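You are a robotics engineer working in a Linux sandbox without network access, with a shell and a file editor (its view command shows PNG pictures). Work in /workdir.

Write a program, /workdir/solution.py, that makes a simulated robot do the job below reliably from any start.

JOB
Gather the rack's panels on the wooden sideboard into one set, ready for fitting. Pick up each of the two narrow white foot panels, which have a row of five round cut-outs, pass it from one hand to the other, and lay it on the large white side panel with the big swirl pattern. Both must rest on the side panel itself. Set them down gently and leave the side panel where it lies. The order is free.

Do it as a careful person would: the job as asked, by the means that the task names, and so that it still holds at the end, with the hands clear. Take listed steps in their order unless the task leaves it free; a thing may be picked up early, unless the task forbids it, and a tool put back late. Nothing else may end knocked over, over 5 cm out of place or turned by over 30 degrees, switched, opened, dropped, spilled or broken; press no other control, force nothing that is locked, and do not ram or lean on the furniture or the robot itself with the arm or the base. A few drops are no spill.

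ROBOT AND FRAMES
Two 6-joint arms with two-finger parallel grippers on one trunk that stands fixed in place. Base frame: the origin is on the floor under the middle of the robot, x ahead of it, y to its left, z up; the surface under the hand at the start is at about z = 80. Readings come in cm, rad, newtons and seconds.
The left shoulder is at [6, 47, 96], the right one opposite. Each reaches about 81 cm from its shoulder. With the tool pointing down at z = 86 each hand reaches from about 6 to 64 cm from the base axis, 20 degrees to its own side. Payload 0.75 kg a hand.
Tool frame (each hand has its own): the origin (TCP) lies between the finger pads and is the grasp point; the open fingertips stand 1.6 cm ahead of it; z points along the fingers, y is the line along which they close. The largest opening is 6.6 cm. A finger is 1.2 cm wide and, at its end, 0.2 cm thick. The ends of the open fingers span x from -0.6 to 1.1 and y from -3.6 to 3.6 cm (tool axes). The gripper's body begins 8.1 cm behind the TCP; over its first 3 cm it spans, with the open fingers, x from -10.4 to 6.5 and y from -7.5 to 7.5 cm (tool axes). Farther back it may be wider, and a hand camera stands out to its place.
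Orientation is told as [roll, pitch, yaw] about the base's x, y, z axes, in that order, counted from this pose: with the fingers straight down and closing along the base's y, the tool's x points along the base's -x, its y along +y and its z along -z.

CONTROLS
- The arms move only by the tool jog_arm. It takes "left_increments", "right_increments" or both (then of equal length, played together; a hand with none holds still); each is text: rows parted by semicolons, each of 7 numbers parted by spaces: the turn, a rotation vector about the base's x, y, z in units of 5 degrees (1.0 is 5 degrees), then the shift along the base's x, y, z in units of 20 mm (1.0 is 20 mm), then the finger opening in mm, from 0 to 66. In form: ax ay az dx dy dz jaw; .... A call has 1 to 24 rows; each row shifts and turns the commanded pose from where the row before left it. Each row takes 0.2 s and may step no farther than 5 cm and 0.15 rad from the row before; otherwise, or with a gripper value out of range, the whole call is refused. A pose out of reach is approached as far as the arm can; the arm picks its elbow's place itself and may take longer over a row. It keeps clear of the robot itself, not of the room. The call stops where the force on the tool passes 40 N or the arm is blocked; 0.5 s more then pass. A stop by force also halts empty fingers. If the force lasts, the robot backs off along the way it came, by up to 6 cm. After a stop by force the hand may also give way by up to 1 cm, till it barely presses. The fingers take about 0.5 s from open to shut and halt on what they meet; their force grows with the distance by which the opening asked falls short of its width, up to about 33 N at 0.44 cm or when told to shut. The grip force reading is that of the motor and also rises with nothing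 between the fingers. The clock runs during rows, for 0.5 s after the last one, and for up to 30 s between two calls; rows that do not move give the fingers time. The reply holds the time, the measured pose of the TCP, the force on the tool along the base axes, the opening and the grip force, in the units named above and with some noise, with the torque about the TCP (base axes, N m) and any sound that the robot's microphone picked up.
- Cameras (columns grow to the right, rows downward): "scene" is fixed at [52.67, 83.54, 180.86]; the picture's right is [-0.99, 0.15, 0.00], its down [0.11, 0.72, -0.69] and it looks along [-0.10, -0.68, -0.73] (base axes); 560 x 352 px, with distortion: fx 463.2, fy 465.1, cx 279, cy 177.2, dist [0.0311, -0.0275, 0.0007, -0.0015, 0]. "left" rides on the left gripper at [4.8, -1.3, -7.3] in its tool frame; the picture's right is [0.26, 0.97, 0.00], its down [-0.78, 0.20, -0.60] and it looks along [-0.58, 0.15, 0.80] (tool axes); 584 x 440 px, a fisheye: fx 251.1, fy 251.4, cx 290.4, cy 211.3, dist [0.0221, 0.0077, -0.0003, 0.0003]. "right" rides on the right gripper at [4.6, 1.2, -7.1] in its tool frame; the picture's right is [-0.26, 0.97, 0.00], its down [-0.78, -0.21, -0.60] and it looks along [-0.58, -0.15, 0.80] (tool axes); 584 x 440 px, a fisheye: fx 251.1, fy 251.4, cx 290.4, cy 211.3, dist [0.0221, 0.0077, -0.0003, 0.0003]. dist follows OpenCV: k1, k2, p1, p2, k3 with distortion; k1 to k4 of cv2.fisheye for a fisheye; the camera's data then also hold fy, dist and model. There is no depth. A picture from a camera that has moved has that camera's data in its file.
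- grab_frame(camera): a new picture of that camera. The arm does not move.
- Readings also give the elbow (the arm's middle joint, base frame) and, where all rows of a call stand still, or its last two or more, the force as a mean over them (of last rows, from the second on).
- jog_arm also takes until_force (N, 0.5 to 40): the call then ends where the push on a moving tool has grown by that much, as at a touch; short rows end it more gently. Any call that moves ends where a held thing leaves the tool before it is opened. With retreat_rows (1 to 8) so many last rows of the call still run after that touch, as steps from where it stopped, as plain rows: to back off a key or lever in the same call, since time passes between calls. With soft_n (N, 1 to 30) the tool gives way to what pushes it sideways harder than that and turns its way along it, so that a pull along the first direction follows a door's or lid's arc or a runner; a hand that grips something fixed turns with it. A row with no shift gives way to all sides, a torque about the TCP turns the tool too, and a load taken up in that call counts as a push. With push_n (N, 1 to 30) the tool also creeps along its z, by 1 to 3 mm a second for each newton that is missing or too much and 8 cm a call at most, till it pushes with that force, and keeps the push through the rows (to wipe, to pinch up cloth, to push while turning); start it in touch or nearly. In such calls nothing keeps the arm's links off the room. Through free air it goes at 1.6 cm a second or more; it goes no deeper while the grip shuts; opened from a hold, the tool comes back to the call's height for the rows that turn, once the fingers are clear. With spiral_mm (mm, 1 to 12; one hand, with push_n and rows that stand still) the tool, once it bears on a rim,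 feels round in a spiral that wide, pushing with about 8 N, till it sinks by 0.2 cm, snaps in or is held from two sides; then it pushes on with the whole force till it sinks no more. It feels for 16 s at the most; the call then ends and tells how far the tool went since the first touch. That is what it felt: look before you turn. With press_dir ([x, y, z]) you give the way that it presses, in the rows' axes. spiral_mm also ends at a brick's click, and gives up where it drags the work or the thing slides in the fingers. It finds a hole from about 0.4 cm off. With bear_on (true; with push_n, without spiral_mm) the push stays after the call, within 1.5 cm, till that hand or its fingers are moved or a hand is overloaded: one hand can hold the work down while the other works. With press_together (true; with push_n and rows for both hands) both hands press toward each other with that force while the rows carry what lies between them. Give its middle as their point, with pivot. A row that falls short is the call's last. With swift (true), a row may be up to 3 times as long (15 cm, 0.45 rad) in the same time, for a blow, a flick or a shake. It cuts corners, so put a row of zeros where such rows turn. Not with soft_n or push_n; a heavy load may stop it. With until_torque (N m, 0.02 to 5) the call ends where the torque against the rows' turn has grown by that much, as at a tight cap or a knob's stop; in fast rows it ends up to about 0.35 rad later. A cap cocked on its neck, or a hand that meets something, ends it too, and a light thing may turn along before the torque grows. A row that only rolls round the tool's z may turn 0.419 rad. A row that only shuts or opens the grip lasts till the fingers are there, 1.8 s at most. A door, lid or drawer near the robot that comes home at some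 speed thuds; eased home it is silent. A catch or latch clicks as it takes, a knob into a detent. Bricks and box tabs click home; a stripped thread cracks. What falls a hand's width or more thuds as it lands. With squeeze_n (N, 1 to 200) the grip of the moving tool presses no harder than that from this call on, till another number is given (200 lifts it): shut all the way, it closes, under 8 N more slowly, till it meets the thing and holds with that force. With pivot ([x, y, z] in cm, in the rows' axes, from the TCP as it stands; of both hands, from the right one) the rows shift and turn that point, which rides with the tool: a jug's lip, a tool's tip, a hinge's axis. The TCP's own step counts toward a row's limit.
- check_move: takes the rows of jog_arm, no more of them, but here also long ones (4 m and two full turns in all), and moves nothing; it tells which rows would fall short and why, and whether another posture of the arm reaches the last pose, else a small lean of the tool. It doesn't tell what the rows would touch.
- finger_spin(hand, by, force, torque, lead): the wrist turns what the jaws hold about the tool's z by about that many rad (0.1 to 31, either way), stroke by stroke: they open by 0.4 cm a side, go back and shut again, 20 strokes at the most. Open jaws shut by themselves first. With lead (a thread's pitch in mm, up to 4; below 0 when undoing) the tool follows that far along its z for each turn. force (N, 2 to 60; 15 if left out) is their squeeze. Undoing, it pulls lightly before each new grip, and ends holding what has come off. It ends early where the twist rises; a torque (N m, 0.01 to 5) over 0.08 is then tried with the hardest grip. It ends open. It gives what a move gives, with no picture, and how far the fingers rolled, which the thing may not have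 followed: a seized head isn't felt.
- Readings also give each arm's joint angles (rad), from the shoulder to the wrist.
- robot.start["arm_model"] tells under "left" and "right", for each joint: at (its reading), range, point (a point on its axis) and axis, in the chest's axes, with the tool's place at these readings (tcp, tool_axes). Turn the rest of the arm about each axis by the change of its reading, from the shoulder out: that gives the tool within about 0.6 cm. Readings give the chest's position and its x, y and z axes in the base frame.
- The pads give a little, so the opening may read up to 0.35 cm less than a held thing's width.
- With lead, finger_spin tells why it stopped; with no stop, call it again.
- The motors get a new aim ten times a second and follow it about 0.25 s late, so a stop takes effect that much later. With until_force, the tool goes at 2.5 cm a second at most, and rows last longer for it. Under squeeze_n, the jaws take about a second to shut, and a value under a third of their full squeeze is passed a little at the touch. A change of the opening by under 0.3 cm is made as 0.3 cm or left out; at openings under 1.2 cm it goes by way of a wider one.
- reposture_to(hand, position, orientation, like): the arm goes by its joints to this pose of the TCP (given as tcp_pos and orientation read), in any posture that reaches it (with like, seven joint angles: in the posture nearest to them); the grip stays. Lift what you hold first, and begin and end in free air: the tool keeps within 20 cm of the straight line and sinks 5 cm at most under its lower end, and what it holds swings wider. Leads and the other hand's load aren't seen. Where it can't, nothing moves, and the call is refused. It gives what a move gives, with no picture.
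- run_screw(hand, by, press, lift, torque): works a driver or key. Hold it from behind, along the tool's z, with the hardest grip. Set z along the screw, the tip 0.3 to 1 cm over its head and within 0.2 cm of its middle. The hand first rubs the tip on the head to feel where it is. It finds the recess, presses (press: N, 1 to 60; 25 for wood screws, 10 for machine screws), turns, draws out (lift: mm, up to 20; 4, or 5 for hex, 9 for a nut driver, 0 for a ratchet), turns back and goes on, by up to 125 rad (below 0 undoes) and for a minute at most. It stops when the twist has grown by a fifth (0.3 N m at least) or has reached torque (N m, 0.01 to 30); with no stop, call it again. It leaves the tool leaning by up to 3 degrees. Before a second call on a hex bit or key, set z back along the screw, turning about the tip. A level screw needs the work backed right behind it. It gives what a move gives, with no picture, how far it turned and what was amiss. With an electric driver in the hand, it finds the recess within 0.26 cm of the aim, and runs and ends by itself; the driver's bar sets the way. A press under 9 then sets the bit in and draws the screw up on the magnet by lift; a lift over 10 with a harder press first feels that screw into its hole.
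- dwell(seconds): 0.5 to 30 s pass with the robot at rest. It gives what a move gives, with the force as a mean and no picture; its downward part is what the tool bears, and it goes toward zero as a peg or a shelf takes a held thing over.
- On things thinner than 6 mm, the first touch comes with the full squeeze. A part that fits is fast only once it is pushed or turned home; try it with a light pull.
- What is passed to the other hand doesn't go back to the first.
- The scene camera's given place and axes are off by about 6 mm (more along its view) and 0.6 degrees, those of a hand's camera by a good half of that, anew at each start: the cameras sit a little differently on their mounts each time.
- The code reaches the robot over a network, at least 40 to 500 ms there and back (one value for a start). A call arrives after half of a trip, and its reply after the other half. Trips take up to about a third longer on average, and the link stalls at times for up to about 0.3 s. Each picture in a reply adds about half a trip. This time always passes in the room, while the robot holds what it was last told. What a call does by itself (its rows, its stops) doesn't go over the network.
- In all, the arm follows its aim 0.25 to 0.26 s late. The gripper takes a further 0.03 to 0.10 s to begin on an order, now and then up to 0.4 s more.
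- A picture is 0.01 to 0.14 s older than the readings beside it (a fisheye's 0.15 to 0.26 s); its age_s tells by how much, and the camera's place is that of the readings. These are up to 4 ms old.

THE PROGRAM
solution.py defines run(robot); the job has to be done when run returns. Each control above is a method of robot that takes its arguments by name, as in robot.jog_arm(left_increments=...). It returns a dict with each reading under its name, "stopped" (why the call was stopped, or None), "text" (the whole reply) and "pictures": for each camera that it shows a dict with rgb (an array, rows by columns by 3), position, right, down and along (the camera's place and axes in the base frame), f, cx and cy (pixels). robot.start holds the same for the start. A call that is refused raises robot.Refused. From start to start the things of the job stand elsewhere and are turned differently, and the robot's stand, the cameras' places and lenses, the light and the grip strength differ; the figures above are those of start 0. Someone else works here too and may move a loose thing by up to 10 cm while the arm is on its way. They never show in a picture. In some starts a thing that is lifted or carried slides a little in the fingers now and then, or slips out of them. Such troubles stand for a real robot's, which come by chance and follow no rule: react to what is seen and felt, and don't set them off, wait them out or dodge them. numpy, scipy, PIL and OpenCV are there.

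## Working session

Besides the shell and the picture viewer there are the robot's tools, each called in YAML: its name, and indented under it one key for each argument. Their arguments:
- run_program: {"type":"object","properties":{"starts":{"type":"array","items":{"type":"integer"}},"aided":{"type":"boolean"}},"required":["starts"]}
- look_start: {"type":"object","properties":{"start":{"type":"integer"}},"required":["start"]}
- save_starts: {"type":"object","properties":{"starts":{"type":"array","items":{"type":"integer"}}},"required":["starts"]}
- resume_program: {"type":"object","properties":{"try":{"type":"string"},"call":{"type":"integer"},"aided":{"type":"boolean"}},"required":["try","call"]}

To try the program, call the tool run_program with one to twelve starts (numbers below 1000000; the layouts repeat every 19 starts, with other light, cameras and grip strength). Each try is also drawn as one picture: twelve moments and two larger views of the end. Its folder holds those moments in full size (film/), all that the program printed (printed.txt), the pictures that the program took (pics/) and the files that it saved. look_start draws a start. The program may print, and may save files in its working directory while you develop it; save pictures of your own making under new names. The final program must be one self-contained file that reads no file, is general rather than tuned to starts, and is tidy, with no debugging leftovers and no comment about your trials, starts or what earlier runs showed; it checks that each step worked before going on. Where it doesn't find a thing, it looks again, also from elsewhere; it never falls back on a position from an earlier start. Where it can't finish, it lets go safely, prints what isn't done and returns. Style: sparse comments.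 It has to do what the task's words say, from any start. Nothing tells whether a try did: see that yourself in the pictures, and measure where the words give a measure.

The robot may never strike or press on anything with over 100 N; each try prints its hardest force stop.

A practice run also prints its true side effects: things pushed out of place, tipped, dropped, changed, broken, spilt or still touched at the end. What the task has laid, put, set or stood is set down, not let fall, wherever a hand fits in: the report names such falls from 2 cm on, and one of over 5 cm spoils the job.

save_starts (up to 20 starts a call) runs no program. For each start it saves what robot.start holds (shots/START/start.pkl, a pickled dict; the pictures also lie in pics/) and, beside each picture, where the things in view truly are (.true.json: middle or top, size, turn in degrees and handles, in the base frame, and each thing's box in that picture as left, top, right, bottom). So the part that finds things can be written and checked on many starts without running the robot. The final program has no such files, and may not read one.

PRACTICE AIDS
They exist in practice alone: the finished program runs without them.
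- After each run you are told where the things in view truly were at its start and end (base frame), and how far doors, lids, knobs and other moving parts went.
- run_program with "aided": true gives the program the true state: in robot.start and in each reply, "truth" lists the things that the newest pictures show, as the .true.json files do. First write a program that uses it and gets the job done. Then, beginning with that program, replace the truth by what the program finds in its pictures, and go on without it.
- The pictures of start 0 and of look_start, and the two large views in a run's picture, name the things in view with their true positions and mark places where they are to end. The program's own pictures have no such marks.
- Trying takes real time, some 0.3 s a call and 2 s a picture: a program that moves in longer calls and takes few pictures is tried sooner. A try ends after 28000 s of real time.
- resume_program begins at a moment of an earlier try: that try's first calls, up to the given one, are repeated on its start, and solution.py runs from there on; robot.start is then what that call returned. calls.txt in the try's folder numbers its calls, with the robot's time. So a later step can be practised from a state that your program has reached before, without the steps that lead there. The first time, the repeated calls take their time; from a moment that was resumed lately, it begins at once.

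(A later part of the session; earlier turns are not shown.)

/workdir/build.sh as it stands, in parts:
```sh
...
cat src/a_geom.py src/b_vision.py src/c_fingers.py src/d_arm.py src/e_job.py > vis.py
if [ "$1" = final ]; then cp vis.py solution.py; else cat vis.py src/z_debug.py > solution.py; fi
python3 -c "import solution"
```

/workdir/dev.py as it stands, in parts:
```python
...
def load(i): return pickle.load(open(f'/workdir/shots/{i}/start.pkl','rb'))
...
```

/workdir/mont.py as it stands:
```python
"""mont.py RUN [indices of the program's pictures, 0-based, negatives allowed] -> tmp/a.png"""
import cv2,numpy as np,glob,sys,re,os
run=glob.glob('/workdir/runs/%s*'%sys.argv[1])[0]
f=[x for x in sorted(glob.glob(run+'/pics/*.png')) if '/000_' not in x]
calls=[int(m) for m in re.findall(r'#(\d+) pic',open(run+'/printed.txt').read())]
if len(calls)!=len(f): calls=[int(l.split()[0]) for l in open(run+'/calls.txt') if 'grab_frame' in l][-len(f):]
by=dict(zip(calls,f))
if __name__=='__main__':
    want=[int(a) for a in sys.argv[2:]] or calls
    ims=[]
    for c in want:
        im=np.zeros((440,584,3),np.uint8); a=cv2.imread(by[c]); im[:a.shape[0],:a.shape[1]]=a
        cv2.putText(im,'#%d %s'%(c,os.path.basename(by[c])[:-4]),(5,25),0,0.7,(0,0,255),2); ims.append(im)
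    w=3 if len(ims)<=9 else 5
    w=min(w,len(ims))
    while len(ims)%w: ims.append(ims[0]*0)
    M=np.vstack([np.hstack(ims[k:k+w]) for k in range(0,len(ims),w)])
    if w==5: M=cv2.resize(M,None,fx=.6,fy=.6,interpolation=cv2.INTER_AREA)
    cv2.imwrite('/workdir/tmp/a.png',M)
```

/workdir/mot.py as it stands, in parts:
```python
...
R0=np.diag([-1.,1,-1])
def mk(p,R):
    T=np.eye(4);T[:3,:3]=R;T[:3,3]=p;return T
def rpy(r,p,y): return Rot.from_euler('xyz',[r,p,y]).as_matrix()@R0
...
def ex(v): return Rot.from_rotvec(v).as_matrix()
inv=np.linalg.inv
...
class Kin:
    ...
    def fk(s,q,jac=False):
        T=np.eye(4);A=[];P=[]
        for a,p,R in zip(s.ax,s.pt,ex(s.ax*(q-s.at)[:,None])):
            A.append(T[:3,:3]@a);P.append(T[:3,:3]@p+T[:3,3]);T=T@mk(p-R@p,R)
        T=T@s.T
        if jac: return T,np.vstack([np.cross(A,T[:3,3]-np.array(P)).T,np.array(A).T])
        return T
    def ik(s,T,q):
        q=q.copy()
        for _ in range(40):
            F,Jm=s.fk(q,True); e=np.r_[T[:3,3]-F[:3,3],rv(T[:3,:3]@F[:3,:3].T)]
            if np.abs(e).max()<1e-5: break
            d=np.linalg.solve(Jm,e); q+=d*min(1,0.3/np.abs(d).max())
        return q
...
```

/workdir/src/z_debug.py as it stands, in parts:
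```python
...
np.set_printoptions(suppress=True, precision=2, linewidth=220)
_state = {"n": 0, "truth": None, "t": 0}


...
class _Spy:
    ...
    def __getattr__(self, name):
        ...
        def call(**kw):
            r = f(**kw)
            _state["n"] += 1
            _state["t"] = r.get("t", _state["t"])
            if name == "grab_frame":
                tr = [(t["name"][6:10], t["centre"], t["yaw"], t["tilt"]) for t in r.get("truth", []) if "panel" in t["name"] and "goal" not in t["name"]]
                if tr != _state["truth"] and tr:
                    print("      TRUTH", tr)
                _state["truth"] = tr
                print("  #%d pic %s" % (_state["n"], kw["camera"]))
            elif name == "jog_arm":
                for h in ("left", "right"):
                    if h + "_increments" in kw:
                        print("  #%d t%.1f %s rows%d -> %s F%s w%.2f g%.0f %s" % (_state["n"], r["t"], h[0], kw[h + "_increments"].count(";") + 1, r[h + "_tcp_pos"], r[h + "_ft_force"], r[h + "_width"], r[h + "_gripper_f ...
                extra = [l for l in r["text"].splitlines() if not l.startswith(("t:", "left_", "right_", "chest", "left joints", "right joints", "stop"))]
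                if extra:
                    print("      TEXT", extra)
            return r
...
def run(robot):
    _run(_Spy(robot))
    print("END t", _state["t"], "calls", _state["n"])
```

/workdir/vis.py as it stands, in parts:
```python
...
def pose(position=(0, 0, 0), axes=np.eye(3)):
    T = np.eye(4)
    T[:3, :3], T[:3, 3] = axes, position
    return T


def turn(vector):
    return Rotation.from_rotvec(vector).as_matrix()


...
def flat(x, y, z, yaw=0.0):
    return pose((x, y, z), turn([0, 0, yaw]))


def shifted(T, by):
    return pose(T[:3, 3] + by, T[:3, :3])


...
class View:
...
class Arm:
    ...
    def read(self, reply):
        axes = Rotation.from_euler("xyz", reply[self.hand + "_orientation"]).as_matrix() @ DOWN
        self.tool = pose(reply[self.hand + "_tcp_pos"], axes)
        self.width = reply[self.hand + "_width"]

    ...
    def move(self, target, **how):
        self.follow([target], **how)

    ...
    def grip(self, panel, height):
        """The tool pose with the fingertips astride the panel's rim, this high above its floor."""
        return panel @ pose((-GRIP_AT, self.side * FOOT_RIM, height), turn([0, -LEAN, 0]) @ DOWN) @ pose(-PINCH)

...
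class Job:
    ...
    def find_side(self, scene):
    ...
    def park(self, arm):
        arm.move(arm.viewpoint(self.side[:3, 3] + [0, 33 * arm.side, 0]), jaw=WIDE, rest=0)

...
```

```bash
cd /workdir && grep -E "^==|off_grip|REL|Trying|rows" runs/007_start1/printed.txt | cut -c1-130 | sed -n 1,150p
```

```text
== park right
  #1 t2.7 r rows7 -> [48.67, -31.88, 98.22] F[-11.4, -3.7, -1.2] w6.59 g0 
== find_foot left
  #2 t6.3 l rows14 -> [48.46, 33.7, 97.93] F[-15.6, 5.8, -3.8] w6.59 g0 
== take left [53.03 29.84 79.88 | r-1.4 p2.3 y2.5]  
  #4 t9.0 l rows5 -> [44.19, 33.47, 90.04] F[16.3, -5.5, -2.0] w6.59 g0 
      off_grip [-0.28 -0.59  8.45] [ 1.64  1.7  -0.55]
  #6 t10.8 l rows4 -> [44.32, 33.77, 86.77] F[1.4, -1.7, 7.0] w2.61 g0 
      off_grip [-0.15 -0.39  5.14] [-1.12 -1.58 -0.03]
  #8 t13.2 l rows7 -> [44.29, 34.15, 82.98] F[0.9, -1.8, 6.5] w2.61 g0 
      off_grip [-0.22 -0.    1.27] [-0.13  0.17 -0.3 ]
  #10 t14.8 l rows3 -> [44.54, 34.26, 81.96] F[-2.7, 1.4, 9.3] w2.57 g0 
      off_grip [-0.06  0.11  0.23] [ 0.13 -0.1   0.11]
  #12 t16.1 l rows2 -> [44.41, 34.28, 81.93] F[0.3, 0.0, -1.6] w2.61 g0 
  #13 t17.7 l rows4 -> [44.41, 34.29, 81.99] F[5.3, -1.6, 1.3] w0.23 g25 
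== check_grip left
      off_grip [-0.07 -0.02  0.29] [0.19 0.14 0.05]
== hand_over left right
== carry left [46.00 0.00 90.50 | r0.0 p0.0 y-90.0]
  #15 t23.6 l rows24 -> [49.58, 9.56, 92.13] F[-22.4, 16.4, -3.8] w0.23 g25 
  #16 t24.3 l rows1 -> [49.57, 9.51, 92.18] F[-22.3, 15.5, -3.7] w0.23 g25 
== check_grip left
      off_grip [-0.09 -0.01  0.34] [ 0.26 -1.61  0.39]
== take right [45.98 0.29 89.88 | r0.6 p-1.8 y90.0]  
  #18 t27.6 r rows12 -> [49.79, -9.33, 100.26] F[-22.2, -15.4, -8.0] w6.59 g0 
      off_grip [-1.07 -1.13  9.04] [5.15 2.32 1.38]
  #20 t29.4 r rows4 -> [48.84, -7.89, 92.96] F[22.6, 14.8, -0.3] w2.61 g0 
      off_grip [0.18 0.16 1.63] [2.55 1.01 0.9 ]
  #22 t31.1 r rows4 -> [48.82, -8.08, 92.8] F[19.7, 15.1, -0.6] w2.61 g0 
      off_grip [0.03 0.07 1.42] [ 0.07 -0.12  0.28]
  #24 t32.7 r rows3 -> [48.94, -8.05, 92.3] F[14.7, 9.3, 1.9] w2.61 g0 
      off_grip [ 0.11 -0.05  0.95] [-0.58 -0.45  0.06]
  #26 t34.2 r rows3 -> [48.93, -8.05, 92.03] F[-1.6, -1.7, -1.0] w2.61 g0 
      off_grip [ 0.1  -0.02  0.7 ] [-1.09 -0.4   0.09]
  #28 t35.4 r rows2 -> [48.82, -8.1, 92.08] F[-16.9, -11.5, -2.0] w2.61 g0 
      off_grip [0.06 0.1  0.78] [-0.58 -0.22  0.17]
Trying again: the fingers did not get down to the rim
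== back_off left right
== let_go right 
  #30 t36.7 r rows2 -> [48.88, -8.05, 92.55] F[-14.1, -10.6, -3.5] w2.61 g0 
  #31 t38.1 r rows4 -> [48.89, -8.05, 92.56] F[-11.6, -7.8, -1.7] w2.61 g0 
  #32 t40.3 r rows8 -> [49.05, -7.85, 100.78] F[-10.8, -7.9, -7.6] w2.61 g0 
== park right
  #33 t43.0 r rows11 -> [49.04, -31.61, 96.87] F[17.4, 6.0, 0.6] w6.59 g0 
== hand_over left right
== carry left [46.00 0.00 90.50 | r0.0 p0.0 y-90.0]
  #34 t44.4 l rows4 -> [49.56, 9.33, 91.43] F[4.5, -3.8, -0.2] w0.23 g25 
== check_grip left
      off_grip [-0.1  -0.    0.34] [ 0.16 -1.88  0.52]
== take right [45.91 0.10 89.27 | r0.9 p-1.1 y89.9]  
  #36 t47.7 r rows12 -> [49.76, -9.38, 99.76] F[-22.6, -16.8, -7.0] w6.59 g0 
      off_grip [-1.14 -1.    9.08] [5.01 2.16 1.6 ]
  #38 t49.6 r rows4 -> [48.69, -7.97, 92.45] F[21.1, 15.8, -0.4] w2.61 g0 
      off_grip [0.11 0.27 1.67] [2.29 1.11 0.49]
  #40 t51.1 r rows3 -> [48.85, -8.08, 92.28] F[20.1, 15.3, -1.2] w2.61 g0 
      off_grip [0.04 0.04 1.42] [-0.02  0.19  0.31]
  #42 t52.6 r rows3 -> [48.94, -7.97, 91.9] F[12.4, 9.0, 1.9] w2.61 g0 
      off_grip [ 0.2  -0.05  1.08] [-0.8  -0.66  0.45]
  #44 t54.1 r rows3 -> [48.92, -8.03, 91.67] F[-2.0, -1.3, -0.2] w2.61 g0 
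      off_grip [ 0.12 -0.    0.88] [-0.98 -0.67 -0.16]
  #46 t55.6 r rows3 -> [48.94, -8.17, 91.27] F[-18.1, -12.2, -2.2] w2.61 g0 
      off_grip [-0.06  0.05  0.5 ] [-0.16 -0.32 -0.18]
Trying again: the fingers did not get down to the rim
== back_off left right
== let_go right 
  #48 t56.8 r rows2 -> [48.88, -8.18, 91.55] F[-15.0, -11.0, -3.1] w2.61 g0 
  #49 t58.2 r rows4 -> [48.9, -8.17, 91.58] F[-13.1, -9.0, -1.6] w2.61 g0 
  #50 t60.3 r rows8 -> [49.04, -8.04, 99.22] F[-4.8, -4.0, -8.4] w2.61 g0 
== park right
  #51 t63.1 r rows11 -> [49.08, -31.62, 96.84] F[16.4, 5.7, 0.6] w6.59 g0 
== hand_over left right
== carry left [46.00 0.00 90.50 | r0.0 p0.0 y-90.0]
  #52 t64.5 l rows4 -> [49.6, 9.42, 91.24] F[13.6, -9.0, 1.7] w0.23 g25 
== check_grip left
      off_grip [-0.09 -0.01  0.34] [ 0.14 -2.03  0.5 ]
== take right [45.99 0.15 89.18 | r1.1 p-0.7 y90.1]  
  #54 t67.8 r rows12 -> [49.91, -9.18, 99.71] F[-14.4, -10.4, -4.2] w6.59 g0 
      off_grip [-1.06 -1.06  9.17] [4.47 2.27 1.61]
  #56 t69.6 r rows4 -> [48.8, -7.84, 92.24] F[21.1, 15.5, -0.3] w2.61 g0 
      off_grip [0.14 0.2  1.58] [2.8  1.12 0.69]
  #58 t71.3 r rows4 -> [48.9, -8.01, 92.16] F[21.2, 15.1, -0.4] w2.61 g0 
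      off_grip [0.05 0.02 1.51] [0.26 0.07 0.12]
  #60 t73.0 r rows4 -> [48.94, -8.05, 91.13] F[17.4, 11.5, -0.1] w2.61 g0 
      off_grip [-0.   -0.01  0.47] [-0.28 -0.04  0.14]
  #62 t74.3 r rows2 -> [48.94, -8.0, 91.09] F[14.6, 12.3, 1.0] w2.61 g0 
      off_grip [0.08 0.03 0.42] [-0.45 -0.36  0.05]
  #64 t75.5 r rows2 -> [48.94, -8.0, 91.1] F[3.3, 2.1, -3.9] w2.61 g0 
  #65 t77.1 r rows4 -> [48.94, -8.01, 91.13] F[6.1, 4.1, -1.2] w0.23 g25 
== check_grip right
      off_grip [ 0.07 -0.03  0.44] [-0.61 -0.45  0.09]
== let_go left
  #67 t78.9 l rows4 -> [49.57, 9.44, 91.23] F[11.6, -8.9, 2.0] w2.61 g0 
  #68 t81.1 l rows8 -> [49.69, 9.34, 99.2] F[-8.2, 5.4, -9.9] w2.61 g0 
== park left
  #69 t84.0 l rows12 -> [48.63, 40.01, 97.01] F[17.5, -2.8, 1.8] w6.59 g0 
== check_grip right
      off_grip [ 0.06 -0.03  0.45] [ 0.3  -0.51  0.19]
== lay right left
== carry right [54.74 -2.91 90.50 | r0.0 p0.0 y-0.5]
  #71 t89.4 r rows22 -> [45.46, -6.65, 92.5] F[-9.3, -12.5, -1.6] w0.23 g25 
== check_grip right
      off_grip [0.09 0.01 0.49] [-0.29 -0.33 -0.05]
  #73 t92.3 l rows10 -> [48.34, 12.42, 101.65] F[-18.0, 15.2, -8.2] w6.59 g0 
== watch left [54.46 -2.98 90.40 | r0.7 p-0.0 y0.2]
      REL [1.23 -8.42 10.28 | r-0.4 p-0.9 y0.2]
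  #75 t94.8 r rows5 -> [44.27, -5.67, 89.08] F[1.6, 2.0, 4.8] w0.23 g25 
== watch left [53.54 -2.62 86.01 | r-1.3 p3.0 y1.6]
      REL [0.03 -7.37 6.90 | r-0.8 p-0.1 y0.0]
  #77 t97.4 r rows6 -> [44.03, -5.69, 85.8] F[1.0, 2.0, 4.4] w0.23 g25 
== watch left [53.35 -2.61 83.49 | r-1.4 p2.8 y1.6]
      REL [-0.22 -7.27 3.52 | r-0.2 p0.2 y0.6]
  #79 t100.2 r rows6 -> [44.3, -5.76, 84.55] F[2.0, 3.1, 8.5] w0.23 g25 
== watch left [53.24 -2.66 81.65 | r-1.4 p2.7 y1.6]
      REL [0.09 -7.38 2.33 | r0.1 p-0.2 y-0.1]
== let_go right 
  #81 t102.0 r rows2 -> [44.24, -5.89, 84.55] F[-5.5, -6.5, 1.6] w0.23 g25 
  #82 t104.0 r rows4 -> [44.26, -5.82, 84.55] F[4.3, 7.2, 0.1] w2.61 g0 
  #83 t106.2 r rows8 -> [44.16, -6.05, 91.47] F[-0.3, 0.2, -7.1] w2.61 g0 
== watch left [53.37 -2.42 82.08 | r-1.2 p2.4 y1.6]
      REL [0.07 -7.42 2.33 | r-0.0 p-0.2 y-0.1]
== park right
  #85 t109.3 r rows8 -> [49.19, -31.65, 96.92] F[14.3, 5.6, -0.7] w6.59 g0 
== park left
  #86 t111.7 l rows9 -> [48.56, 40.04, 96.91] F[17.9, -3.4, 1.8] w6.59 g0 
== find_foot right
  #87 t112.9 r rows2 -> [49.07, -31.75, 96.92] F[13.3, 5.3, -1.8] w6.59 g0 
== take right [52.09 -32.14 80.35 | r-0.0 p-1.2 y29.2]  
  #89 t115.6 r rows5 -> [45.48, -39.75, 90.37] F[15.2, 2.1, -2.4] w6.59 g0 
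      off_grip [-0.05  0.76  8.14] [1.24 1.55 0.86]
  #91 t117.5 r rows4 -> [46.01, -40.32, 87.29] F[0.7, 0.7, 7.5] w2.61 g0 
      off_grip [0.29 0.04 5.02] [-0.35 -1.74  0.71]
  #93 t119.8 r rows7 -> [45.81, -40.51, 83.6] F[-2.0, -1.0, 6.0] w2.61 g0 
      off_grip [0.   0.02 1.35] [ 0.1  -0.22 -0.41]
  #95 t121.4 r rows3 -> [45.82, -40.43, 82.4] F[-2.2, -0.3, 8.4] w2.61 g0 
      off_grip [-0.    0.13  0.18] [0.1  0.24 0.23]
  #97 t122.7 r rows2 -> [45.65, -40.46, 82.4] F[1.4, 1.4, -2.5] w2.57 g0 
  #98 t124.3 r rows4 -> [45.69, -40.52, 82.43] F[2.2, 0.2, 0.3] w0.23 g24 
== check_grip right
      off_grip [-0.04 -0.    0.21] [-0.41  0.52  0.04]
== hand_over right left
== carry right [46.00 0.00 90.50 | r0.0 p0.0 y90.0]
  #100 t129.0 r rows19 -> [49.48, -9.42, 92.32] F[-19.7, -13.6, -2.8] w0.23 g26 
== check_grip right
      off_grip [-0.07 -0.03  0.26] [-0.11  0.76 -0.06]
== take left [45.72 -0.25 90.56 | r-1.6 p0.3 y-90.0]  
  #102 t132.4 l rows13 -> [49.77, 8.99, 101.03] F[-28.9, 20.1, -10.5] w6.59 g0 
      off_grip [-0.83  0.28  9.32] [ 0.94  1.78 -1.13]
  #104 t134.3 l rows4 -> [49.22, 8.08, 93.46] F[27.6, -19.4, 2.3] w2.61 g0 
      off_grip [-0.06 -0.34  1.81] [ 0.39  1.49 -0.2 ]
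  #106 t135.8 l rows3 -> [49.37, 7.85, 93.43] F[24.9, -17.8, 3.4] w2.61 g0 
```

```bash
cd /workdir && python3 - <<'EOF'
s=open('src/z_debug.py').read()
s=s.replace('''_state = {"n": 0, "truth": None, "t": 0}
''','''_state = {"n": 0, "truth": None, "t": 0, "jogs": []}
_print, _log = print, open("log.txt", "w")


def print(*a):
    _print(*a, file=_log, flush=True)
    if str(a[0]).startswith(("Trying", "Not done", "END", "Done", "Both")):
        _print("#%d" % _state["n"], *[str(x)[:170] for x in a])

''')
s=s.replace('''            elif name == "jog_arm":
''','''            elif name == "jog_arm":
                _state["jogs"].append((kw, {k: v for k, v in r.items() if k != "pictures"}))
''')
s=s.replace('''    _run(_Spy(robot))
''','''    try:
        _run(_Spy(robot))
    finally:
        _pickle.dump(({k: v for k, v in robot.start.items() if k != "pictures"}, _state["jogs"]), open("jogs.pkl", "wb"))
''')
open('src/z_debug.py','w').write(s)
s=open('mont.py').read()
s=s.replace("open(run+'/printed.txt')","open(run+('/log.txt' if os.path.exists(run+'/log.txt') else '/printed.txt'))")
open('mont.py','w').write(s)
EOF
cat vis.py src/z_debug.py > solution.py && cat >> solution.py <<'EOF'


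def _run(robot):
    job = Job(robot)
    job.find_side(View(robot.start["pictures"]["scene"]))
    rng = np.random.default_rng(1)
    for arm in job.arms[::-1]:
        job.park(arm)
    for arm in job.arms:
        for T in (flat(46, 0, 92, -arm.side * np.pi / 2), flat(48, 33 * arm.side, 88, 0.3 * arm.side), flat(job.side[0, 3], job.side[1, 3] + arm.side * 7.6, 88)):
            G = arm.grip(T, 0)
            arm.move(shifted(G, [0, 0, 6]))
            arm.move(G, speed=2)
            for k in range(8):
                s = (1.0, 2.0)[k % 2]
                arm.move(pose(G[:3, 3] + rng.normal(size=3) * s * 0.8, turn(rng.normal(size=3) * 0.03 * s) @ G[:3, :3]), speed=0.8)
                if k % 4 == 0:
                    arm.move(arm.aim, rest=5)
        job.park(arm)
EOF
python3 - <<'EOF'
import sys; sys.path.insert(0,'/workdir')
import dev
for i in range(19):
    d=dev.load(i); print(i,*[(d[h+'_tcp_pos'],d[h+'_orientation'],d[h+'_ft_force']) for h in('left','right')])
EOF
sed -n 60,90p runs/007_start2/printed.txt | cut -c1-170
```

```text
0 ([32.75, 71.78, 106.51], [-0.025, 0.03, 0.002], [-0.2, 0.0, 0.6]) ([33.61, -10.91, 102.98], [-0.009, 0.005, 0.002], [-0.5, -0.8, -0.1])
1 ([32.35, 72.19, 105.03], [-0.024, 0.026, 0.002], [0.1, -0.5, 1.2]) ([32.24, -14.59, 101.25], [-0.005, 0.005, 0.003], [0.2, -0.5, 0.7])
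2 ([28.3, 6.17, 105.05], [0.011, 0.007, -0.002], [-1.0, 1.2, -0.9]) ([32.0, -15.19, 104.46], [-0.009, 0.007, 0.002], [0.4, -0.5, -0.5])
3 ([41.7, 76.88, 96.43], [-0.022, 0.026, 0.0], [-0.7, -0.5, -0.1]) ([27.0, -10.59, 107.1], [-0.007, 0.002, 0.002], [-0.9, 0.1, -0.6])
4 ([33.42, 11.57, 97.78], [0.01, 0.01, -0.002], [-1.0, 0.2, 0.3]) ([31.7, -15.9, 105.78], [-0.009, 0.005, 0.002], [-0.1, -0.4, 0.3])
5 ([31.63, 15.97, 106.36], [0.01, 0.007, -0.002], [0.5, 0.5, 1.0]) ([37.04, -19.41, 100.62], [-0.009, 0.009, 0.002], [0.2, -0.8, 0.8])
6 ([37.57, 18.47, 101.61], [0.005, 0.007, 0.0], [0.5, 0.1, 0.2]) ([26.63, -11.51, 106.49], [-0.009, 0.005, 0.0], [0.1, 1.4, -0.3])
7 ([32.18, 14.84, 104.07], [0.009, 0.007, 0.0], [0.5, 0.4, -0.1]) ([34.11, -9.55, 104.74], [-0.007, 0.009, 0.004], [0.5, -0.6, 0.3])
8 ([32.5, 71.63, 96.69], [-0.025, 0.024, 0.0], [0.0, 0.9, 0.4]) ([26.08, -12.72, 107.59], [-0.009, 0.005, 0.002], [0.1, 0.3, 0.4])
9 ([34.11, 9.68, 103.57], [0.012, 0.008, 0.0], [-0.7, 0.3, 0.5]) ([36.65, -20.16, 103.59], [-0.007, 0.009, 0.003], [0.3, -0.5, 0.3])
10 ([33.05, 12.76, 103.66], [0.009, 0.007, -0.002], [-0.3, 0.9, -0.1]) ([32.83, -13.16, 101.58], [-0.011, 0.009, 0.0], [-0.1, -1.1, 0.4])
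11 ([35.92, 21.5, 104.58], [0.009, 0.009, 0.0], [-0.5, 0.5, -0.1]) ([34.3, -8.84, 103.75], [-0.012, 0.01, 0.002], [0.7, 0.6, 1.1])
12 ([34.3, 69.76, 101.11], [-0.023, 0.03, 0.002], [-0.1, 0.0, 0.0]) ([36.18, -20.97, 106.02], [-0.007, 0.009, 0.0], [-0.4, -0.4, -0.1])
13 ([32.3, 14.61, 101.4], [0.009, 0.007, -0.002], [0.7, -0.5, -0.7]) ([31.51, -16.2, 107.51], [-0.008, 0.005, 0.001], [0.8, 0.3, 0.2])
14 ([31.12, 17.03, 108.42], [0.009, 0.005, 0.0], [-0.1, 0.2, -1.0]) ([33.5, -11.54, 104.67], [-0.01, 0.007, 0.002], [0.3, 0.0, -0.2])
15 ([32.37, 14.5, 106.45], [0.009, 0.005, 0.0], [-0.1, -0.3, 0.3]) ([26.25, -12.39, 109.49], [-0.011, 0.005, 0.0], [1.0, 0.7, 0.1])
16 ([33.75, 10.64, 104.74], [0.009, 0.009, -0.002], [0.0, 1.4, -0.4]) ([39.22, -22.39, 104.04], [-0.005, 0.009, 0.002], [-0.6, -0.3, -0.8])
17 ([35.64, 21.85, 101.8], [0.007, 0.009, -0.002], [-0.3, -0.2, -0.7]) ([34.59, -7.35, 97.81], [-0.011, 0.007, 0.002], [-0.1, 0.8, 0.3])
18 ([40.63, 22.74, 101.05], [0.007, 0.011, 0.0], [-0.7, 0.1, 0.2]) ([33.75, -10.74, 97.86], [-0.009, 0.003, 0.004], [-0.1, -0.2, 0.3])
      find FOOT 0.3s 157/0.58/417 [43.66 1.48 91.71 | r4.4 p4.3 y89.3] [157, -30, -82, -136, -144, -165]
      off_grip [ 0.07 -0.15  1.08] [-0.4   0.51 -0.28]
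  #26 t41.8 r rows3 -> [47.34, -7.42, 93.32] F[15.3, 12.3, 4.6] w2.60 g0 
      TRUTH [('foot', [44.0, 1.0, 92.7], 0.0, 3), ('side', [48.0, 0.0, 81.5], -180.0, 0), ('foot', [52.0, -44.8, 81.5], -65.0, 0)]
  #27 pic right
      find FOOT 0.2s 68/0.35/451 [43.70 1.55 90.60 | r3.9 p5.3 y88.3] [8, -29, -71, -104, -134]
      find FOOT 0.6s 79/0.49/275 [43.78 7.61 91.03 | r3.5 p1.8 y88.5] [-7, -40, -49, -61, -65, -96, -118]
      off_grip [-5.99 -0.16  0.37] [1.17 3.17 0.35]
  #28 t45.0 r rows5 -> [47.2, -7.43, 101.43] F[-22.4, -17.5, -11.0] w2.60 g0 
Trying again: the foot panel is out of reach
== back_off left right
== let_go right 
  #29 t46.2 r rows2 -> [47.35, -7.36, 102.09] F[-21.8, -16.3, -7.9] w2.60 g0 
  #30 t47.9 r rows4 -> [47.37, -7.36, 102.1] F[-18.1, -13.7, -7.9] w2.60 g0 
  #31 t49.1 r rows8 -> [47.35, -7.37, 103.22] F[-3.4, -3.5, 0.5] w2.60 g0 
      TEXT ['right hand out of reach, approached as far as the arm can: row 2 (row 2: the arm is stretched; short by 0.5 cm and 0.0 rad)']
== park right
  #32 t52.5 r rows11 -> [41.35, -36.06, 89.7] F[13.2, 4.1, -2.6] w6.60 g0 
== hand_over left right
== carry left [43.59 0.00 90.50 | r0.0 p0.0 y-90.0]
  #33 t54.1 l rows4 -> [47.2, 9.34, 92.11] F[2.9, -1.3, 2.0] w0.21 g33 
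== check_grip left
      TRUTH [('foot', [44.2, 1.0, 92.0], 1.0, 3), ('side', [48.0, 0.0, 81.5], -180.0, 0), ('foot', [52.0, -44.8, 81.5], -65.0, 0)]
  #34 pic left
      find FOOT 0.2s 156/0.73/298 [43.40 0.41 89.70 | r-1.3 p3.5 y-90.1] [24, 21, 11, -27, -40, -94]
      off_grip [0.13 0.04 0.26] [ 0.08 -2.46 -0.8 ]
== take right [43.40 0.41 89.70 | r1.3 p-3.5 y89.9]  
  #35 t58.4 r rows12 -> [48.82, -13.03, 90.95] F[7.2, 4.7, 2.7] w6.60 g0 stopped in row 12 (right hand): the force on the tool passed its limit at 40 N (the readings are 
Trying again: the right arm stopped: stopped in row 12 (right hand): the force on the tool passed its limit at 40 N (the readings are from after the stop); the commanded 
== back_off left right
== park right
```

run_program:
  starts: [1,2,13]
  aided: true

```text
start 1: the program ran to its end; ended at 140 s after 76 calls; force stops 0; side effects: none; picture: runs/008_start1/film.png
truly, at the start (base frame, cm): white foot panel middle [53.0, 30.5, 81.4], turned 90.0 degrees; white side panel middle [53.0, 5.0, 81.5], turned 180.0 degrees; white foot panel middle [51.7, -33.2, 81.6], turned -61.0 degrees; blue liner cloth middle [53.0, -28.9, 80.1], its own corners [[66.2, -53.7, 80.1], [65.9, -5.7, 80.1], [40.1, -4.6, 80.1], [40.4, -52.6, 80.1]], 100% lying open; top sideboard drawer middle [47.4, -15.0, 63.1], slid to 0.0 (shut 0.0, open 28.8)
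truly, at the end (base frame, cm): white foot panel middle [53.0, 30.5, 81.4], turned 90.0 degrees; white side panel middle [52.9, 4.9, 81.5], turned 180.0 degrees; white foot panel middle [51.7, -33.2, 81.6], turned -61.0 degrees; blue liner cloth middle [53.0, -28.9, 80.1], its own corners [[66.2, -53.7, 80.1], [65.9, -5.7, 80.1], [40.1, -4.6, 80.1], [40.4, -52.6, 80.1]], 100% lying open; tape measure middle [65.0, 48.0, 83.3], turned 180.0 degrees; desk lamp plug middle [73.8, -54.0, 93.0], turned -90.0 degrees; top sideboard drawer middle [47.4, -15.0, 63.1], slid to 0.0 (shut 0.0, open 28.8); desk lamp cord middle [71.0, -63.7, 81.7]; desk lamp middle [54.0, -71.0, 102.8], turned -120.0 degrees
truly, parts that move: top sideboard drawer slides from 0 (shut) to 288 (open) mm: 0 at the start, 0 to 0 on the way, 0 at the end
#76 END t 140.0 calls 76

start 2: the program ran to its end; ended at 161 s after 76 calls; force stops 0; side effects: none; picture: runs/008_start2/film.png
truly, at the start (base frame, cm): white foot panel middle [48.0, 25.5, 81.4], turned 90.0 degrees; white side panel middle [48.0, 0.0, 81.5], turned -180.0 degrees; white foot panel middle [52.0, -44.8, 81.5], turned -65.0 degrees; blue liner cloth middle [48.0, -33.9, 80.1], its own corners [[61.2, -58.7, 80.1], [60.8, -10.7, 80.1], [35.1, -9.7, 80.1], [35.5, -57.6, 80.1]], 100% lying open; top sideboard drawer middle [42.4, -20.0, 63.1], slid to 0.0 (shut 0.0, open 28.8)
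truly, at the end (base frame, cm): white foot panel middle [48.0, 25.5, 81.4], turned 90.0 degrees; white side panel middle [48.0, 0.0, 81.5], turned -180.0 degrees; white foot panel middle [52.0, -44.8, 81.5], turned -65.0 degrees; blue liner cloth middle [48.0, -33.9, 80.1], its own corners [[61.2, -58.7, 80.1], [60.8, -10.7, 80.1], [35.1, -9.7, 80.1], [35.5, -57.6, 80.1]], 100% lying open; tape measure middle [60.0, 43.0, 83.3], turned 180.0 degrees; desk lamp plug middle [68.8, -59.0, 93.0], turned -90.0 degrees; top sideboard drawer middle [42.4, -20.0, 63.1], slid to 0.0 (shut 0.0, open 28.8); desk lamp cord middle [66.0, -68.7, 81.7]; desk lamp middle [49.0, -76.0, 102.8], turned -120.0 degrees
truly, parts that move: top sideboard drawer slides from 0 (shut) to 288 (open) mm: 0 at the start, 0 to 0 on the way, 0 at the end
#76 END t 160.6 calls 76

start 13: the program ran to its end; ended at 150 s after 76 calls; force stops 0; side effects: none; picture: runs/008_start13/film.png
truly, at the start (base frame, cm): white foot panel middle [45.2, 33.7, 81.4], turned 82.0 degrees; white side panel middle [48.0, 5.0, 81.5], turned -180.0 degrees; white foot panel middle [37.9, -34.9, 81.5], turned 24.0 degrees; blue liner cloth middle [48.0, -28.8, 80.1], its own corners [[61.2, -53.7, 80.1], [60.8, -5.6, 80.1], [35.1, -4.7, 80.1], [35.5, -52.6, 80.1]], 100% lying open
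truly, at the end (base frame, cm): white foot panel middle [45.2, 33.7, 81.4], turned 82.0 degrees; white side panel middle [48.7, 5.4, 81.5], turned 178.0 degrees; white foot panel middle [37.9, -34.9, 81.5], turned 24.0 degrees; blue liner cloth middle [48.0, -28.8, 80.1], its own corners [[61.2, -53.7, 80.1], [60.8, -5.6, 80.1], [35.1, -4.6, 80.1], [35.5, -52.6, 80.1]], 100% lying open; tape measure middle [60.0, 48.1, 83.3], turned -180.0 degrees; desk lamp plug middle [68.8, -54.0, 93.0], turned -90.0 degrees; top sideboard drawer middle [42.4, -15.0, 63.1], slid to 0.0 (shut 0.0, open 28.8); desk lamp cord middle [66.0, -63.6, 81.7]; desk lamp middle [49.0, -71.0, 102.8], turned -120.0 degrees
truly, parts that move: top sideboard drawer slides from 0 (shut) to 288 (open) mm: 0 at the start, 0 to 0 on the way, 0 at the end
#76 END t 149.5 calls 76
```

```bash
cd /workdir && cat > tmp/fr.py <<'EOF'
import sys,pickle; sys.path.insert(0,'/workdir')
from mot import *
np.set_printoptions(suppress=True,precision=1,linewidth=220)
def series(run,h):
    st,jogs=pickle.load(open(run+'/jogs.pkl','rb'))
    k=Kin(st,h); aim=mk(st[h+'_tcp_pos'],R0); q0=np.array(st[h+'_joint angles'])[J]; out=[]
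    for kw,r in jogs:
        if h+'_increments' not in kw: continue
        rows=np.array([[float(x) for x in row.split()] for row in kw[h+'_increments'].split(';')])
        for row in rows: aim=mk(aim[:3,3]+2*row[3:6],ex(np.radians(5*row[:3]))@aim[:3,:3])
        T=mk(r[h+'_tcp_pos'],rpy(*r[h+'_orientation'])); q=np.array(r[h+'_joint angles'])[J]
        qm=k.ik(T,q); qc=k.ik(aim,q); _,Jm=k.fk(q,True)
        tau=Jm.T@np.r_[np.array(r[h+'_ft_force'])/100,r[h+'_torque']]
        out.append(dict(dq=q-q0,lag=qc-qm,tau=tau,q=q,fkerr=qm-q,still=not np.any(rows[:,:6]),text=r['text'],Ji=np.linalg.inv(Jm),T=T)); q0=q
    return out
if __name__=='__main__':
    for o in series(sys.argv[1],sys.argv[2]):
        print('dq',(o['dq']*1000).round().astype(int),'\tlag',(o['lag']*1000).round().astype(int),'\ttau',(o['tau']*[10,10,10,100,100,100]).round().astype(int),'\tfk',(o['fkerr']*1000).round().astype(int),'S' if o['still'] else '','OUT' if 'out of reach' in o['text'] else '')
EOF
python3 tmp/fr.py runs/008_start1 right
```

```text
dq [-558  -32  169   19 -398 -931] 	lag [ -1   8   3  -4 -25   3] 	tau [  1  10  46  -5 305  -2] 	fk [ 1  0  0 -1  0  2]  
dq [ 279  540 -899  276  429 -898] 	lag [  6 -20  36  -7 -37  -8] 	tau [ 13  32  63 -41 525   2] 	fk [-1 -1  2  0 -1 -1]  
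dq [   0    7  210    8 -192  -65] 	lag [  6 -30  31  -4 -39  -4] 	tau [  -9  -22  -41   18 -271    0] 	fk [-1  0  1  1  0 -1]  
dq [ -9   0  12  18 -14   7] 	lag [  3 -31  32  -9 -41   7] 	tau [  -5  -14  -27    4 -178   -7] 	fk [-1  0  0  0 -1 -1]  
dq [-2  0  0  0  0  0] 	lag [  3 -31  31  -9 -40   7] 	tau [  -6   -9  -20   -4 -134   -4] 	fk [ 1  0  1  0 -1 -1] S 
dq [  -1   45  -73  -51   54 -108] 	lag [  3  -7  14 -11 -28  -4] 	tau [ 13  31  64 -21 470   7] 	fk [ 0  1 -1 -1  0  1]  
dq [ 17 -31 138  53 -89  89] 	lag [  8 -47  20  -6 -31   9] 	tau [ -21   -5  -60  -10 -512   -8] 	fk [ 0 -2  1  1  0 -1]  
dq [ -19    1 -152   75  173   17] 	lag [  2  -6  14  -2 -29   0] 	tau [ 24  23  60 -37 487  -5] 	fk [-1  1  0  0  0  0]  
dq [  14   -8  108  -81 -136  -16] 	lag [  8 -58  40 -12 -48  -4] 	tau [ -20   -7  -60   20 -523    6] 	fk [ 0  1 -1  0  1  1]  
dq [0 0 2 0 0 0] 	lag [  8 -57  39 -12 -48  -4] 	tau [ -17   -6  -52   21 -455    7] 	fk [ 0  0 -2  0  2  1] S 
dq [ 56   5 -63 -41  91   7] 	lag [  7 -16  32 -12 -40   2] 	tau [ 10  25  60 -26 458  -4] 	fk [-1 -1  1  0  0  1]  
dq [ -81    0   91  120 -152  -27] 	lag [  1 -47  26   1 -37  -6] 	tau [ -12   -6  -54   30 -457   -6] 	fk [ 1 -1  2  0 -2 -1]  
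dq [ 39 -21  80 -72 -40 -77] 	lag [  6 -50  28  -8 -39   1] 	tau [ -17   -8  -60   35 -472    7] 	fk [-1  1 -2  2  0 -1]  
dq [ -89 -822 1012 -630 -262 2092] 	lag [ -2 -12  11 -15 -14  21] 	tau [   8    1  -42   -9 -309    2] 	fk [ 0  0 -1  0  3  0]  
dq [  -2   71  112  -63 -194   95] 	lag [  0  21   8 -21 -20  26] 	tau [  0 -20 -20 -14  -6   7] 	fk [ 0  1 -1  0  1  0]  
dq [-59  13  -7  -7  32 -79] 	lag [ -1  24 -10 -12  -7  22] 	tau [ -1   4  34  40 151   1] 	fk [ 0  0  1  0 -2  0]  
dq [ 0  3 -2  0  0  0] 	lag [  0  21  -8 -14  -7  24] 	tau [ -3   5  37  35 184  -3] 	fk [-1  0  1  2 -2 -3] S 
dq [ -61 -101   42  163 -109 -140] 	lag [ -3 -11   7 -13 -20  13] 	tau [   9    7  -33    2 -188   -3] 	fk [0 0 0 0 1 0]  
dq [ 103   64   42 -154  -33  243] 	lag [  6  26   1 -23 -15  33] 	tau [ -1 -18 -20 -20 -16   4] 	fk [-1  1 -1  2  0 -1]  
dq [  7  53 -75 -71 119  73] 	lag [ -1  24 -11 -13  -5  22] 	tau [ -6   3  37  45 179   3] 	fk [-1  0 -1  2  1 -1]  
dq [ 10 -16  33  45 -42 -87] 	lag [ -2  -6   2  -5 -16   5] 	tau [   7    3  -40  -34 -218   -5] 	fk [ 1  0  1 -1  0  2]  
dq [2 0 2 0 0 0] 	lag [ -4  -5   1  -5 -15   6] 	tau [   0    6  -31  -46 -168   -2] 	fk [ 1 -1  0  0  0  1] S 
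dq [  40    0   52 -145  -58  145] 	lag [ -1  -1   3 -19 -15  26] 	tau [  -1   -3  -39  -53 -155    7] 	fk [-1 -1  0  1  0  0]  
dq [-31 -26 -35 140  88 -58] 	lag [ -7  -6 -10  -5 -11   5] 	tau [  6  28  15  31 -30  -7] 	fk [ 2  1  1 -2  0  3]  
dq [  -9   64   -2  -37 -122   56] 	lag [ -1  24 -10 -24 -14  33] 	tau [  0   1  31  39 189   2] 	fk [-1  1  0  1 -1  0]  
dq [  349   583 -1195   155   631  -284] 	lag [  2  12 -16  -4   1   4] 	tau [-13  24  60  26 402   4] 	fk [1 1 1 0 1 2]  
dq [   0   44  119  -17 -158   47] 	lag [ 3 13 -8 -7 -2 12] 	tau [ -4 -34 -24 -40 -32   1] 	fk [ 0 -1  1 -1 -2  0]  
dq [ -2  49 -93  23 115 -21] 	lag [ -2  13 -21  -3   8   2] 	tau [ -9  23  60  32 404  -1] 	fk [ 1  1 -1 -2  0  0]  
dq [ 0  2 -2  0  0  0] 	lag [ -1  13 -22  -4  10   3] 	tau [ -9  11  48  14 354   0] 	fk [ 1 -1  1  0 -1 -1] S 
dq [  52  -46  185  -53 -177  108] 	lag [  4 -30  -6 -11  -2  14] 	tau [   6   -1  -55  -35 -404    3] 	fk [ 0  0  1  2  0 -2]  
dq [-47  -1 -56  -1  48 -71] 	lag [ -1 -12 -17  -8   4   6] 	tau [ -4  31  39  61 167   7] 	fk [ 1 -1  1 -2 -1 -1]  
dq [   9    0   74  -95 -128  155] 	lag [  2 -10  -4  -8  -4  15] 	tau [   5  -14  -39  -36 -219   -1] 	fk [ 1  0  0  1 -1  0]  
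dq [ -26    0  -79  142  147 -166] 	lag [ -1  -5 -20   0   8   5] 	tau [ -6  23  42  23 225  -1] 	fk [-1 -2  3 -2 -2  0]  
dq [ 0 -2  0  0  2  0] 	lag [ -1  -4 -19  -1   8   4] 	tau [-3 12 15 -1 61 -3] 	fk [-1  0  2 -1 -3  1] S 
dq [  10  -14  224   -9 -363  134] 	lag [  3 -26  -6  -9  -1  18] 	tau [   7    4  -43  -12 -278    1] 	fk [ 0  1 -1 -1  0  0]  
dq [ -12   43 -252   24  322 -141] 	lag [ -2  13 -25  -6  13   3] 	tau [ -7  15  54  32 356   3] 	fk [ 0  1  0  1 -1 -1]  
dq [ 25   2   6 -19   0  65] 	lag [  4   4 -11  -8   3   8] 	tau [  1 -17 -17  -6 -53   3] 	fk [ 0  0 -1  0  2 -1]  
dq [ -566  -466   438   314     4 -1102] 	lag [  3 -28   7 -15 -12  11] 	tau [   4    6  -36   17 -304    2] 	fk [ 0  0 -1  0  1  1]  
```

```bash
cd /workdir && cat > tmp/fr2.py <<'EOF'
import sys; sys.path.insert(0,'/workdir/tmp')
from fr import *
for run in sys.argv[1:]:
  for h in ('left','right'):
    S=series(run,h); A=[];y=[]
    for o in S:
        if 'out of reach' in o['text']: break
        for j in range(6):
            if abs(o['dq'][j])>0.015 and np.abs(o['dq']).max()<0.4:
                row=np.zeros(15); row[j]=np.sign(o['dq'][j]); row[6+j]=1; row[12:]=o['Ji'][j,:3]; A.append(row); y.append(o['lag'][j])
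    A=np.array(A);y=np.array(y); x=np.linalg.lstsq(A,y,rcond=None)[0]; r=y-A@x
    print(run[-7:],h[0],'b',x[:6]*1000,'c',x[6:12]*1000,'bias',x[12:].round(2).tolist(),'res',np.array([r[A[:,6+j]>0].std() for j in range(6)])*1000)
EOF
python3 tmp/fr2.py runs/008_start1 runs/008_start2 runs/008_start13; python3 tmp/fr.py runs/008_start2 left | cut -d$'\t' -f1,2
```

```text
_start1 l b [ 1.3 -0.   8.3  4.3 -0.8  4.4] c [  20.5    0.  -215.1    7.8  -61.3    8.5] bias [-3.36, 3.85, 5.98] res [2.2 nan 4.5 3.  1.  2.9]
_start1 r b [ 3.5 19.8  8.9  3.3  6.4  3.8] c [-14.6   4.7 -27.5  -3.3   1.3  -9.9] bias [-0.74, 0.29, -0.34] res [ 6.3 11.7  7.5  4.5  9.5  6.5]
_start2 l b [ 2.6 46.2 14.6  3.9  6.   4.3] c [ 18.3 -46.2 -41.  -14.   53.1  47.2] bias [0.81, 0.35, -3.95] res [0.2 0.  0.4 1.2 1.3 1.2]
_start2 r b [ 3.1 19.7  7.9  3.2  5.4  2.6] c [ -6.3  -6.1 -20.9  -2.2   1.5  -4.5] bias [-0.41, 0.03, -0.57] res [3.8 8.5 3.5 3.6 4.6 4.3]
start13 l b [2.4 5.1 7.1 2.7 1.3 3. ] c [  8.4  -5.1  41.9   0.3 -91.4 -17.2] bias [-0.4, 0.52, 2.8] res [0.2 0.  6.3 0.8 1.7 1.8]
start13 r b [ 3.8 14.5  7.8  2.1  5.4  2.5] c [ -7.3   0.7 -16.3  -0.   -3.1  -5.3] bias [-0.26, 0.21, -0.26] res [4.8 9.1 4.  6.3 6.4 5.9]
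dq [ -798  -466   899    31  -678 -1131] 	lag [ -3 -12  13  -4 -35   3] 
dq [  335   789 -1231   265   500  -885] 	lag [  7 -14  31  -4 -39  -5] 
dq [   2    1  203   11 -190  -64] 	lag [  6 -21  39  -1 -48  -2] 
dq [-26   0  27  49  -7 -19] 	lag [  2 -30  30   2 -39  -5] 
dq [ 0 -1  6  0 -3  0] 	lag [  3 -30  25   0 -39  -5] 
dq [ 28 -28  56 -61 -14  45] 	lag [  7 -48  28  -9 -41   6] 
dq [  9   5 -39   1   5 -21] 	lag [  8  -1   6  -6 -29  -2] 
dq [ -4   5 -10  56  28  61] 	lag [  3  -6  14  -2 -31   4] 
dq [ 35   0  50 -31 -70 -33] 	lag [  6 -40  26  -6 -39  -4] 
dq [ 0 -2  2 -2  0  0] 	lag [  6 -40  25  -6 -39  -4] 
dq [ -14  384 -787  -87  449  127] 	lag [ -3  11 -12 -25  -8   3] 
dq [   7 -389  803   70 -479 -174] 	lag [  3   8 -78 -22  23  19] 
dq [ -2   4 -65  14  60   0] 	lag [ -5  54 -96 -15  28  17] 
dq [ -94 -840 1161 -643 -369 2017] 	lag [-17  20 -22   8  -8   0] 
dq [   0   66  124  -71 -197  109] 	lag [-16  61 -37  11 -14  -6] 
dq [-49   0   0  61  -3 -98] 	lag [-19  55 -49  23 -11 -24] 
dq [-2  0 -2  2 -2 -2] 	lag [-18  56 -48  21 -11 -21] 
dq [  96   11  -31 -142   -3  185] 	lag [-18  55 -48  15 -13 -16] 
dq [ -68    0   52  103  -49 -117] 	lag [-22  57 -35  28 -10 -30] 
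dq [-36  70 -11  28  15 -71] 	lag [-13  59 -52   7   3  -5] 
dq [ 63 -79  23 -85  32  90] 	lag [-16  27 -33  14  -9 -15] 
dq [ 1  0  0 -2  0  0] 	lag [-17  28 -34  14  -9 -16] 
dq [ 42 -28  12 -80 -40  84] 	lag [-14  29 -32   8 -16  -6] 
dq [-70  58 -49 113  36 -70] 	lag [-21  57 -48  23  -4 -26] 
dq [ -56    7  -33  138    0 -303] 	lag [-19  60 -54  24   3 -25] 
dq [ 493  309 -630  -73  362  279] 	lag [-17  38 -41  16  -1 -14] 
dq [   1   68  100  -42 -163   75] 	lag [-19  44 -39  22  -3 -21] 
dq [ 13  23  17 -46 -22  77] 	lag [-18  40 -40  22   0 -25] 
dq [ 0  0  2  0 -2  0] 	lag [-20  39 -41  22   0 -26] 
dq [  -6  -55   30    2    5 -138] 	lag [-23  -1 -28  18  -2 -27] 
dq [-22  69 -70  28   9  68] 	lag [-23  44 -59  28  12 -20] 
dq [ 45   1  43 -94  -9 134] 	lag [-19  30 -42  21   0 -25] 
dq [ -56   63 -111  192   44 -249] 	lag [-22  43 -64  28  20 -30] 
dq [ 0  0 -2  0  0  0] 	lag [-22  43 -63  27  20 -30] 
dq [  53 -112  223 -128 -121  227] 	lag [-17   6 -39  19   0 -18] 
dq [ -25    0  -69   47   30 -128] 	lag [-23  27 -51  19   5 -26] 
dq [  40  121 -159  -45  145   40] 	lag [-17  42 -57  18  11 -19] 
dq [ -731  -555   412   450   -16 -1255] 	lag [ -3  23 -34  -5   4  12] 
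numpy/_core/_methods.py:222: RuntimeWarning: Degrees of freedom <= 0 for slice
  ret = _var(a, axis=axis, dtype=dtype, out=out, ddof=ddof,
numpy/_core/_methods.py:180: RuntimeWarning: invalid value encountered in divide
  arrmean = um.true_divide(arrmean, div, out=arrmean,
numpy/_core/_methods.py:214: RuntimeWarning: invalid value encountered in scalar divide
  ret = ret.dtype.type(ret / rcount)
```

```bash
cd /workdir && sed -n 312,329p runs/007_start2/printed.txt | cut -c1-190; n=$(sed -n 320,328p runs/007_start2/printed.txt | grep -o '#[0-9]* pic' | tr -dc '0-9\n' | tail -1); echo $n; python3 mont.py 007_start2 21 25 27 $n 196 202
```

```text
  #120 t199.3 l rows5 -> [41.2, 15.74, 92.03] F[1.7, -1.8, 1.5] w0.21 g33 
== check_grip left
      TRUTH [('foot', [48.1, -8.0, 83.6], -90.0, 0), ('side', [48.0, 0.0, 81.5], 180.0, 0), ('foot', [49.5, 13.3, 90.2], 93.0, 7)]
  #121 pic left
      find FOOT 0.2s 98/0.54/292 [50.10 12.19 89.63 | r1.9 p3.1 y1.0] [98, -45, -60]
      off_grip [0.07 0.03 0.09] [-1.14  1.19 -0.22]
  #122 t201.8 l rows5 -> [41.14, 15.76, 91.92] F[-7.6, 9.2, -2.2] w0.21 g33 
== check_grip left
      TRUTH [('foot', [48.1, -8.0, 83.6], -90.0, 0), ('side', [48.0, 0.0, 81.5], 180.0, 0), ('foot', [49.5, 13.3, 90.1], 93.0, 7)]
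  #123 pic left
      find FOOT 0.2s 99/0.54/292 [50.05 12.25 89.57 | r2.0 p3.1 y1.2] [99, -76]
      off_grip [0.08 0.02 0.08] [-1.13  1.28 -0.26]
  #124 t205.3 r rows10 -> [41.95, -8.8, 99.8] F[-9.0, -10.3, -2.7] w6.60 g0 
== watch right [50.05 12.25 89.57 | r2.0 p3.1 y1.2]
  #125 pic right
      find FOOT 0.3s 86/0.35/565 [51.07 14.80 87.66 | r1.0 p3.9 y-1.7] [2, -20, -64, -70, -86, -90, -154]
Trying again: the foot panel does not show above the side panel
== back_off right left
125
```

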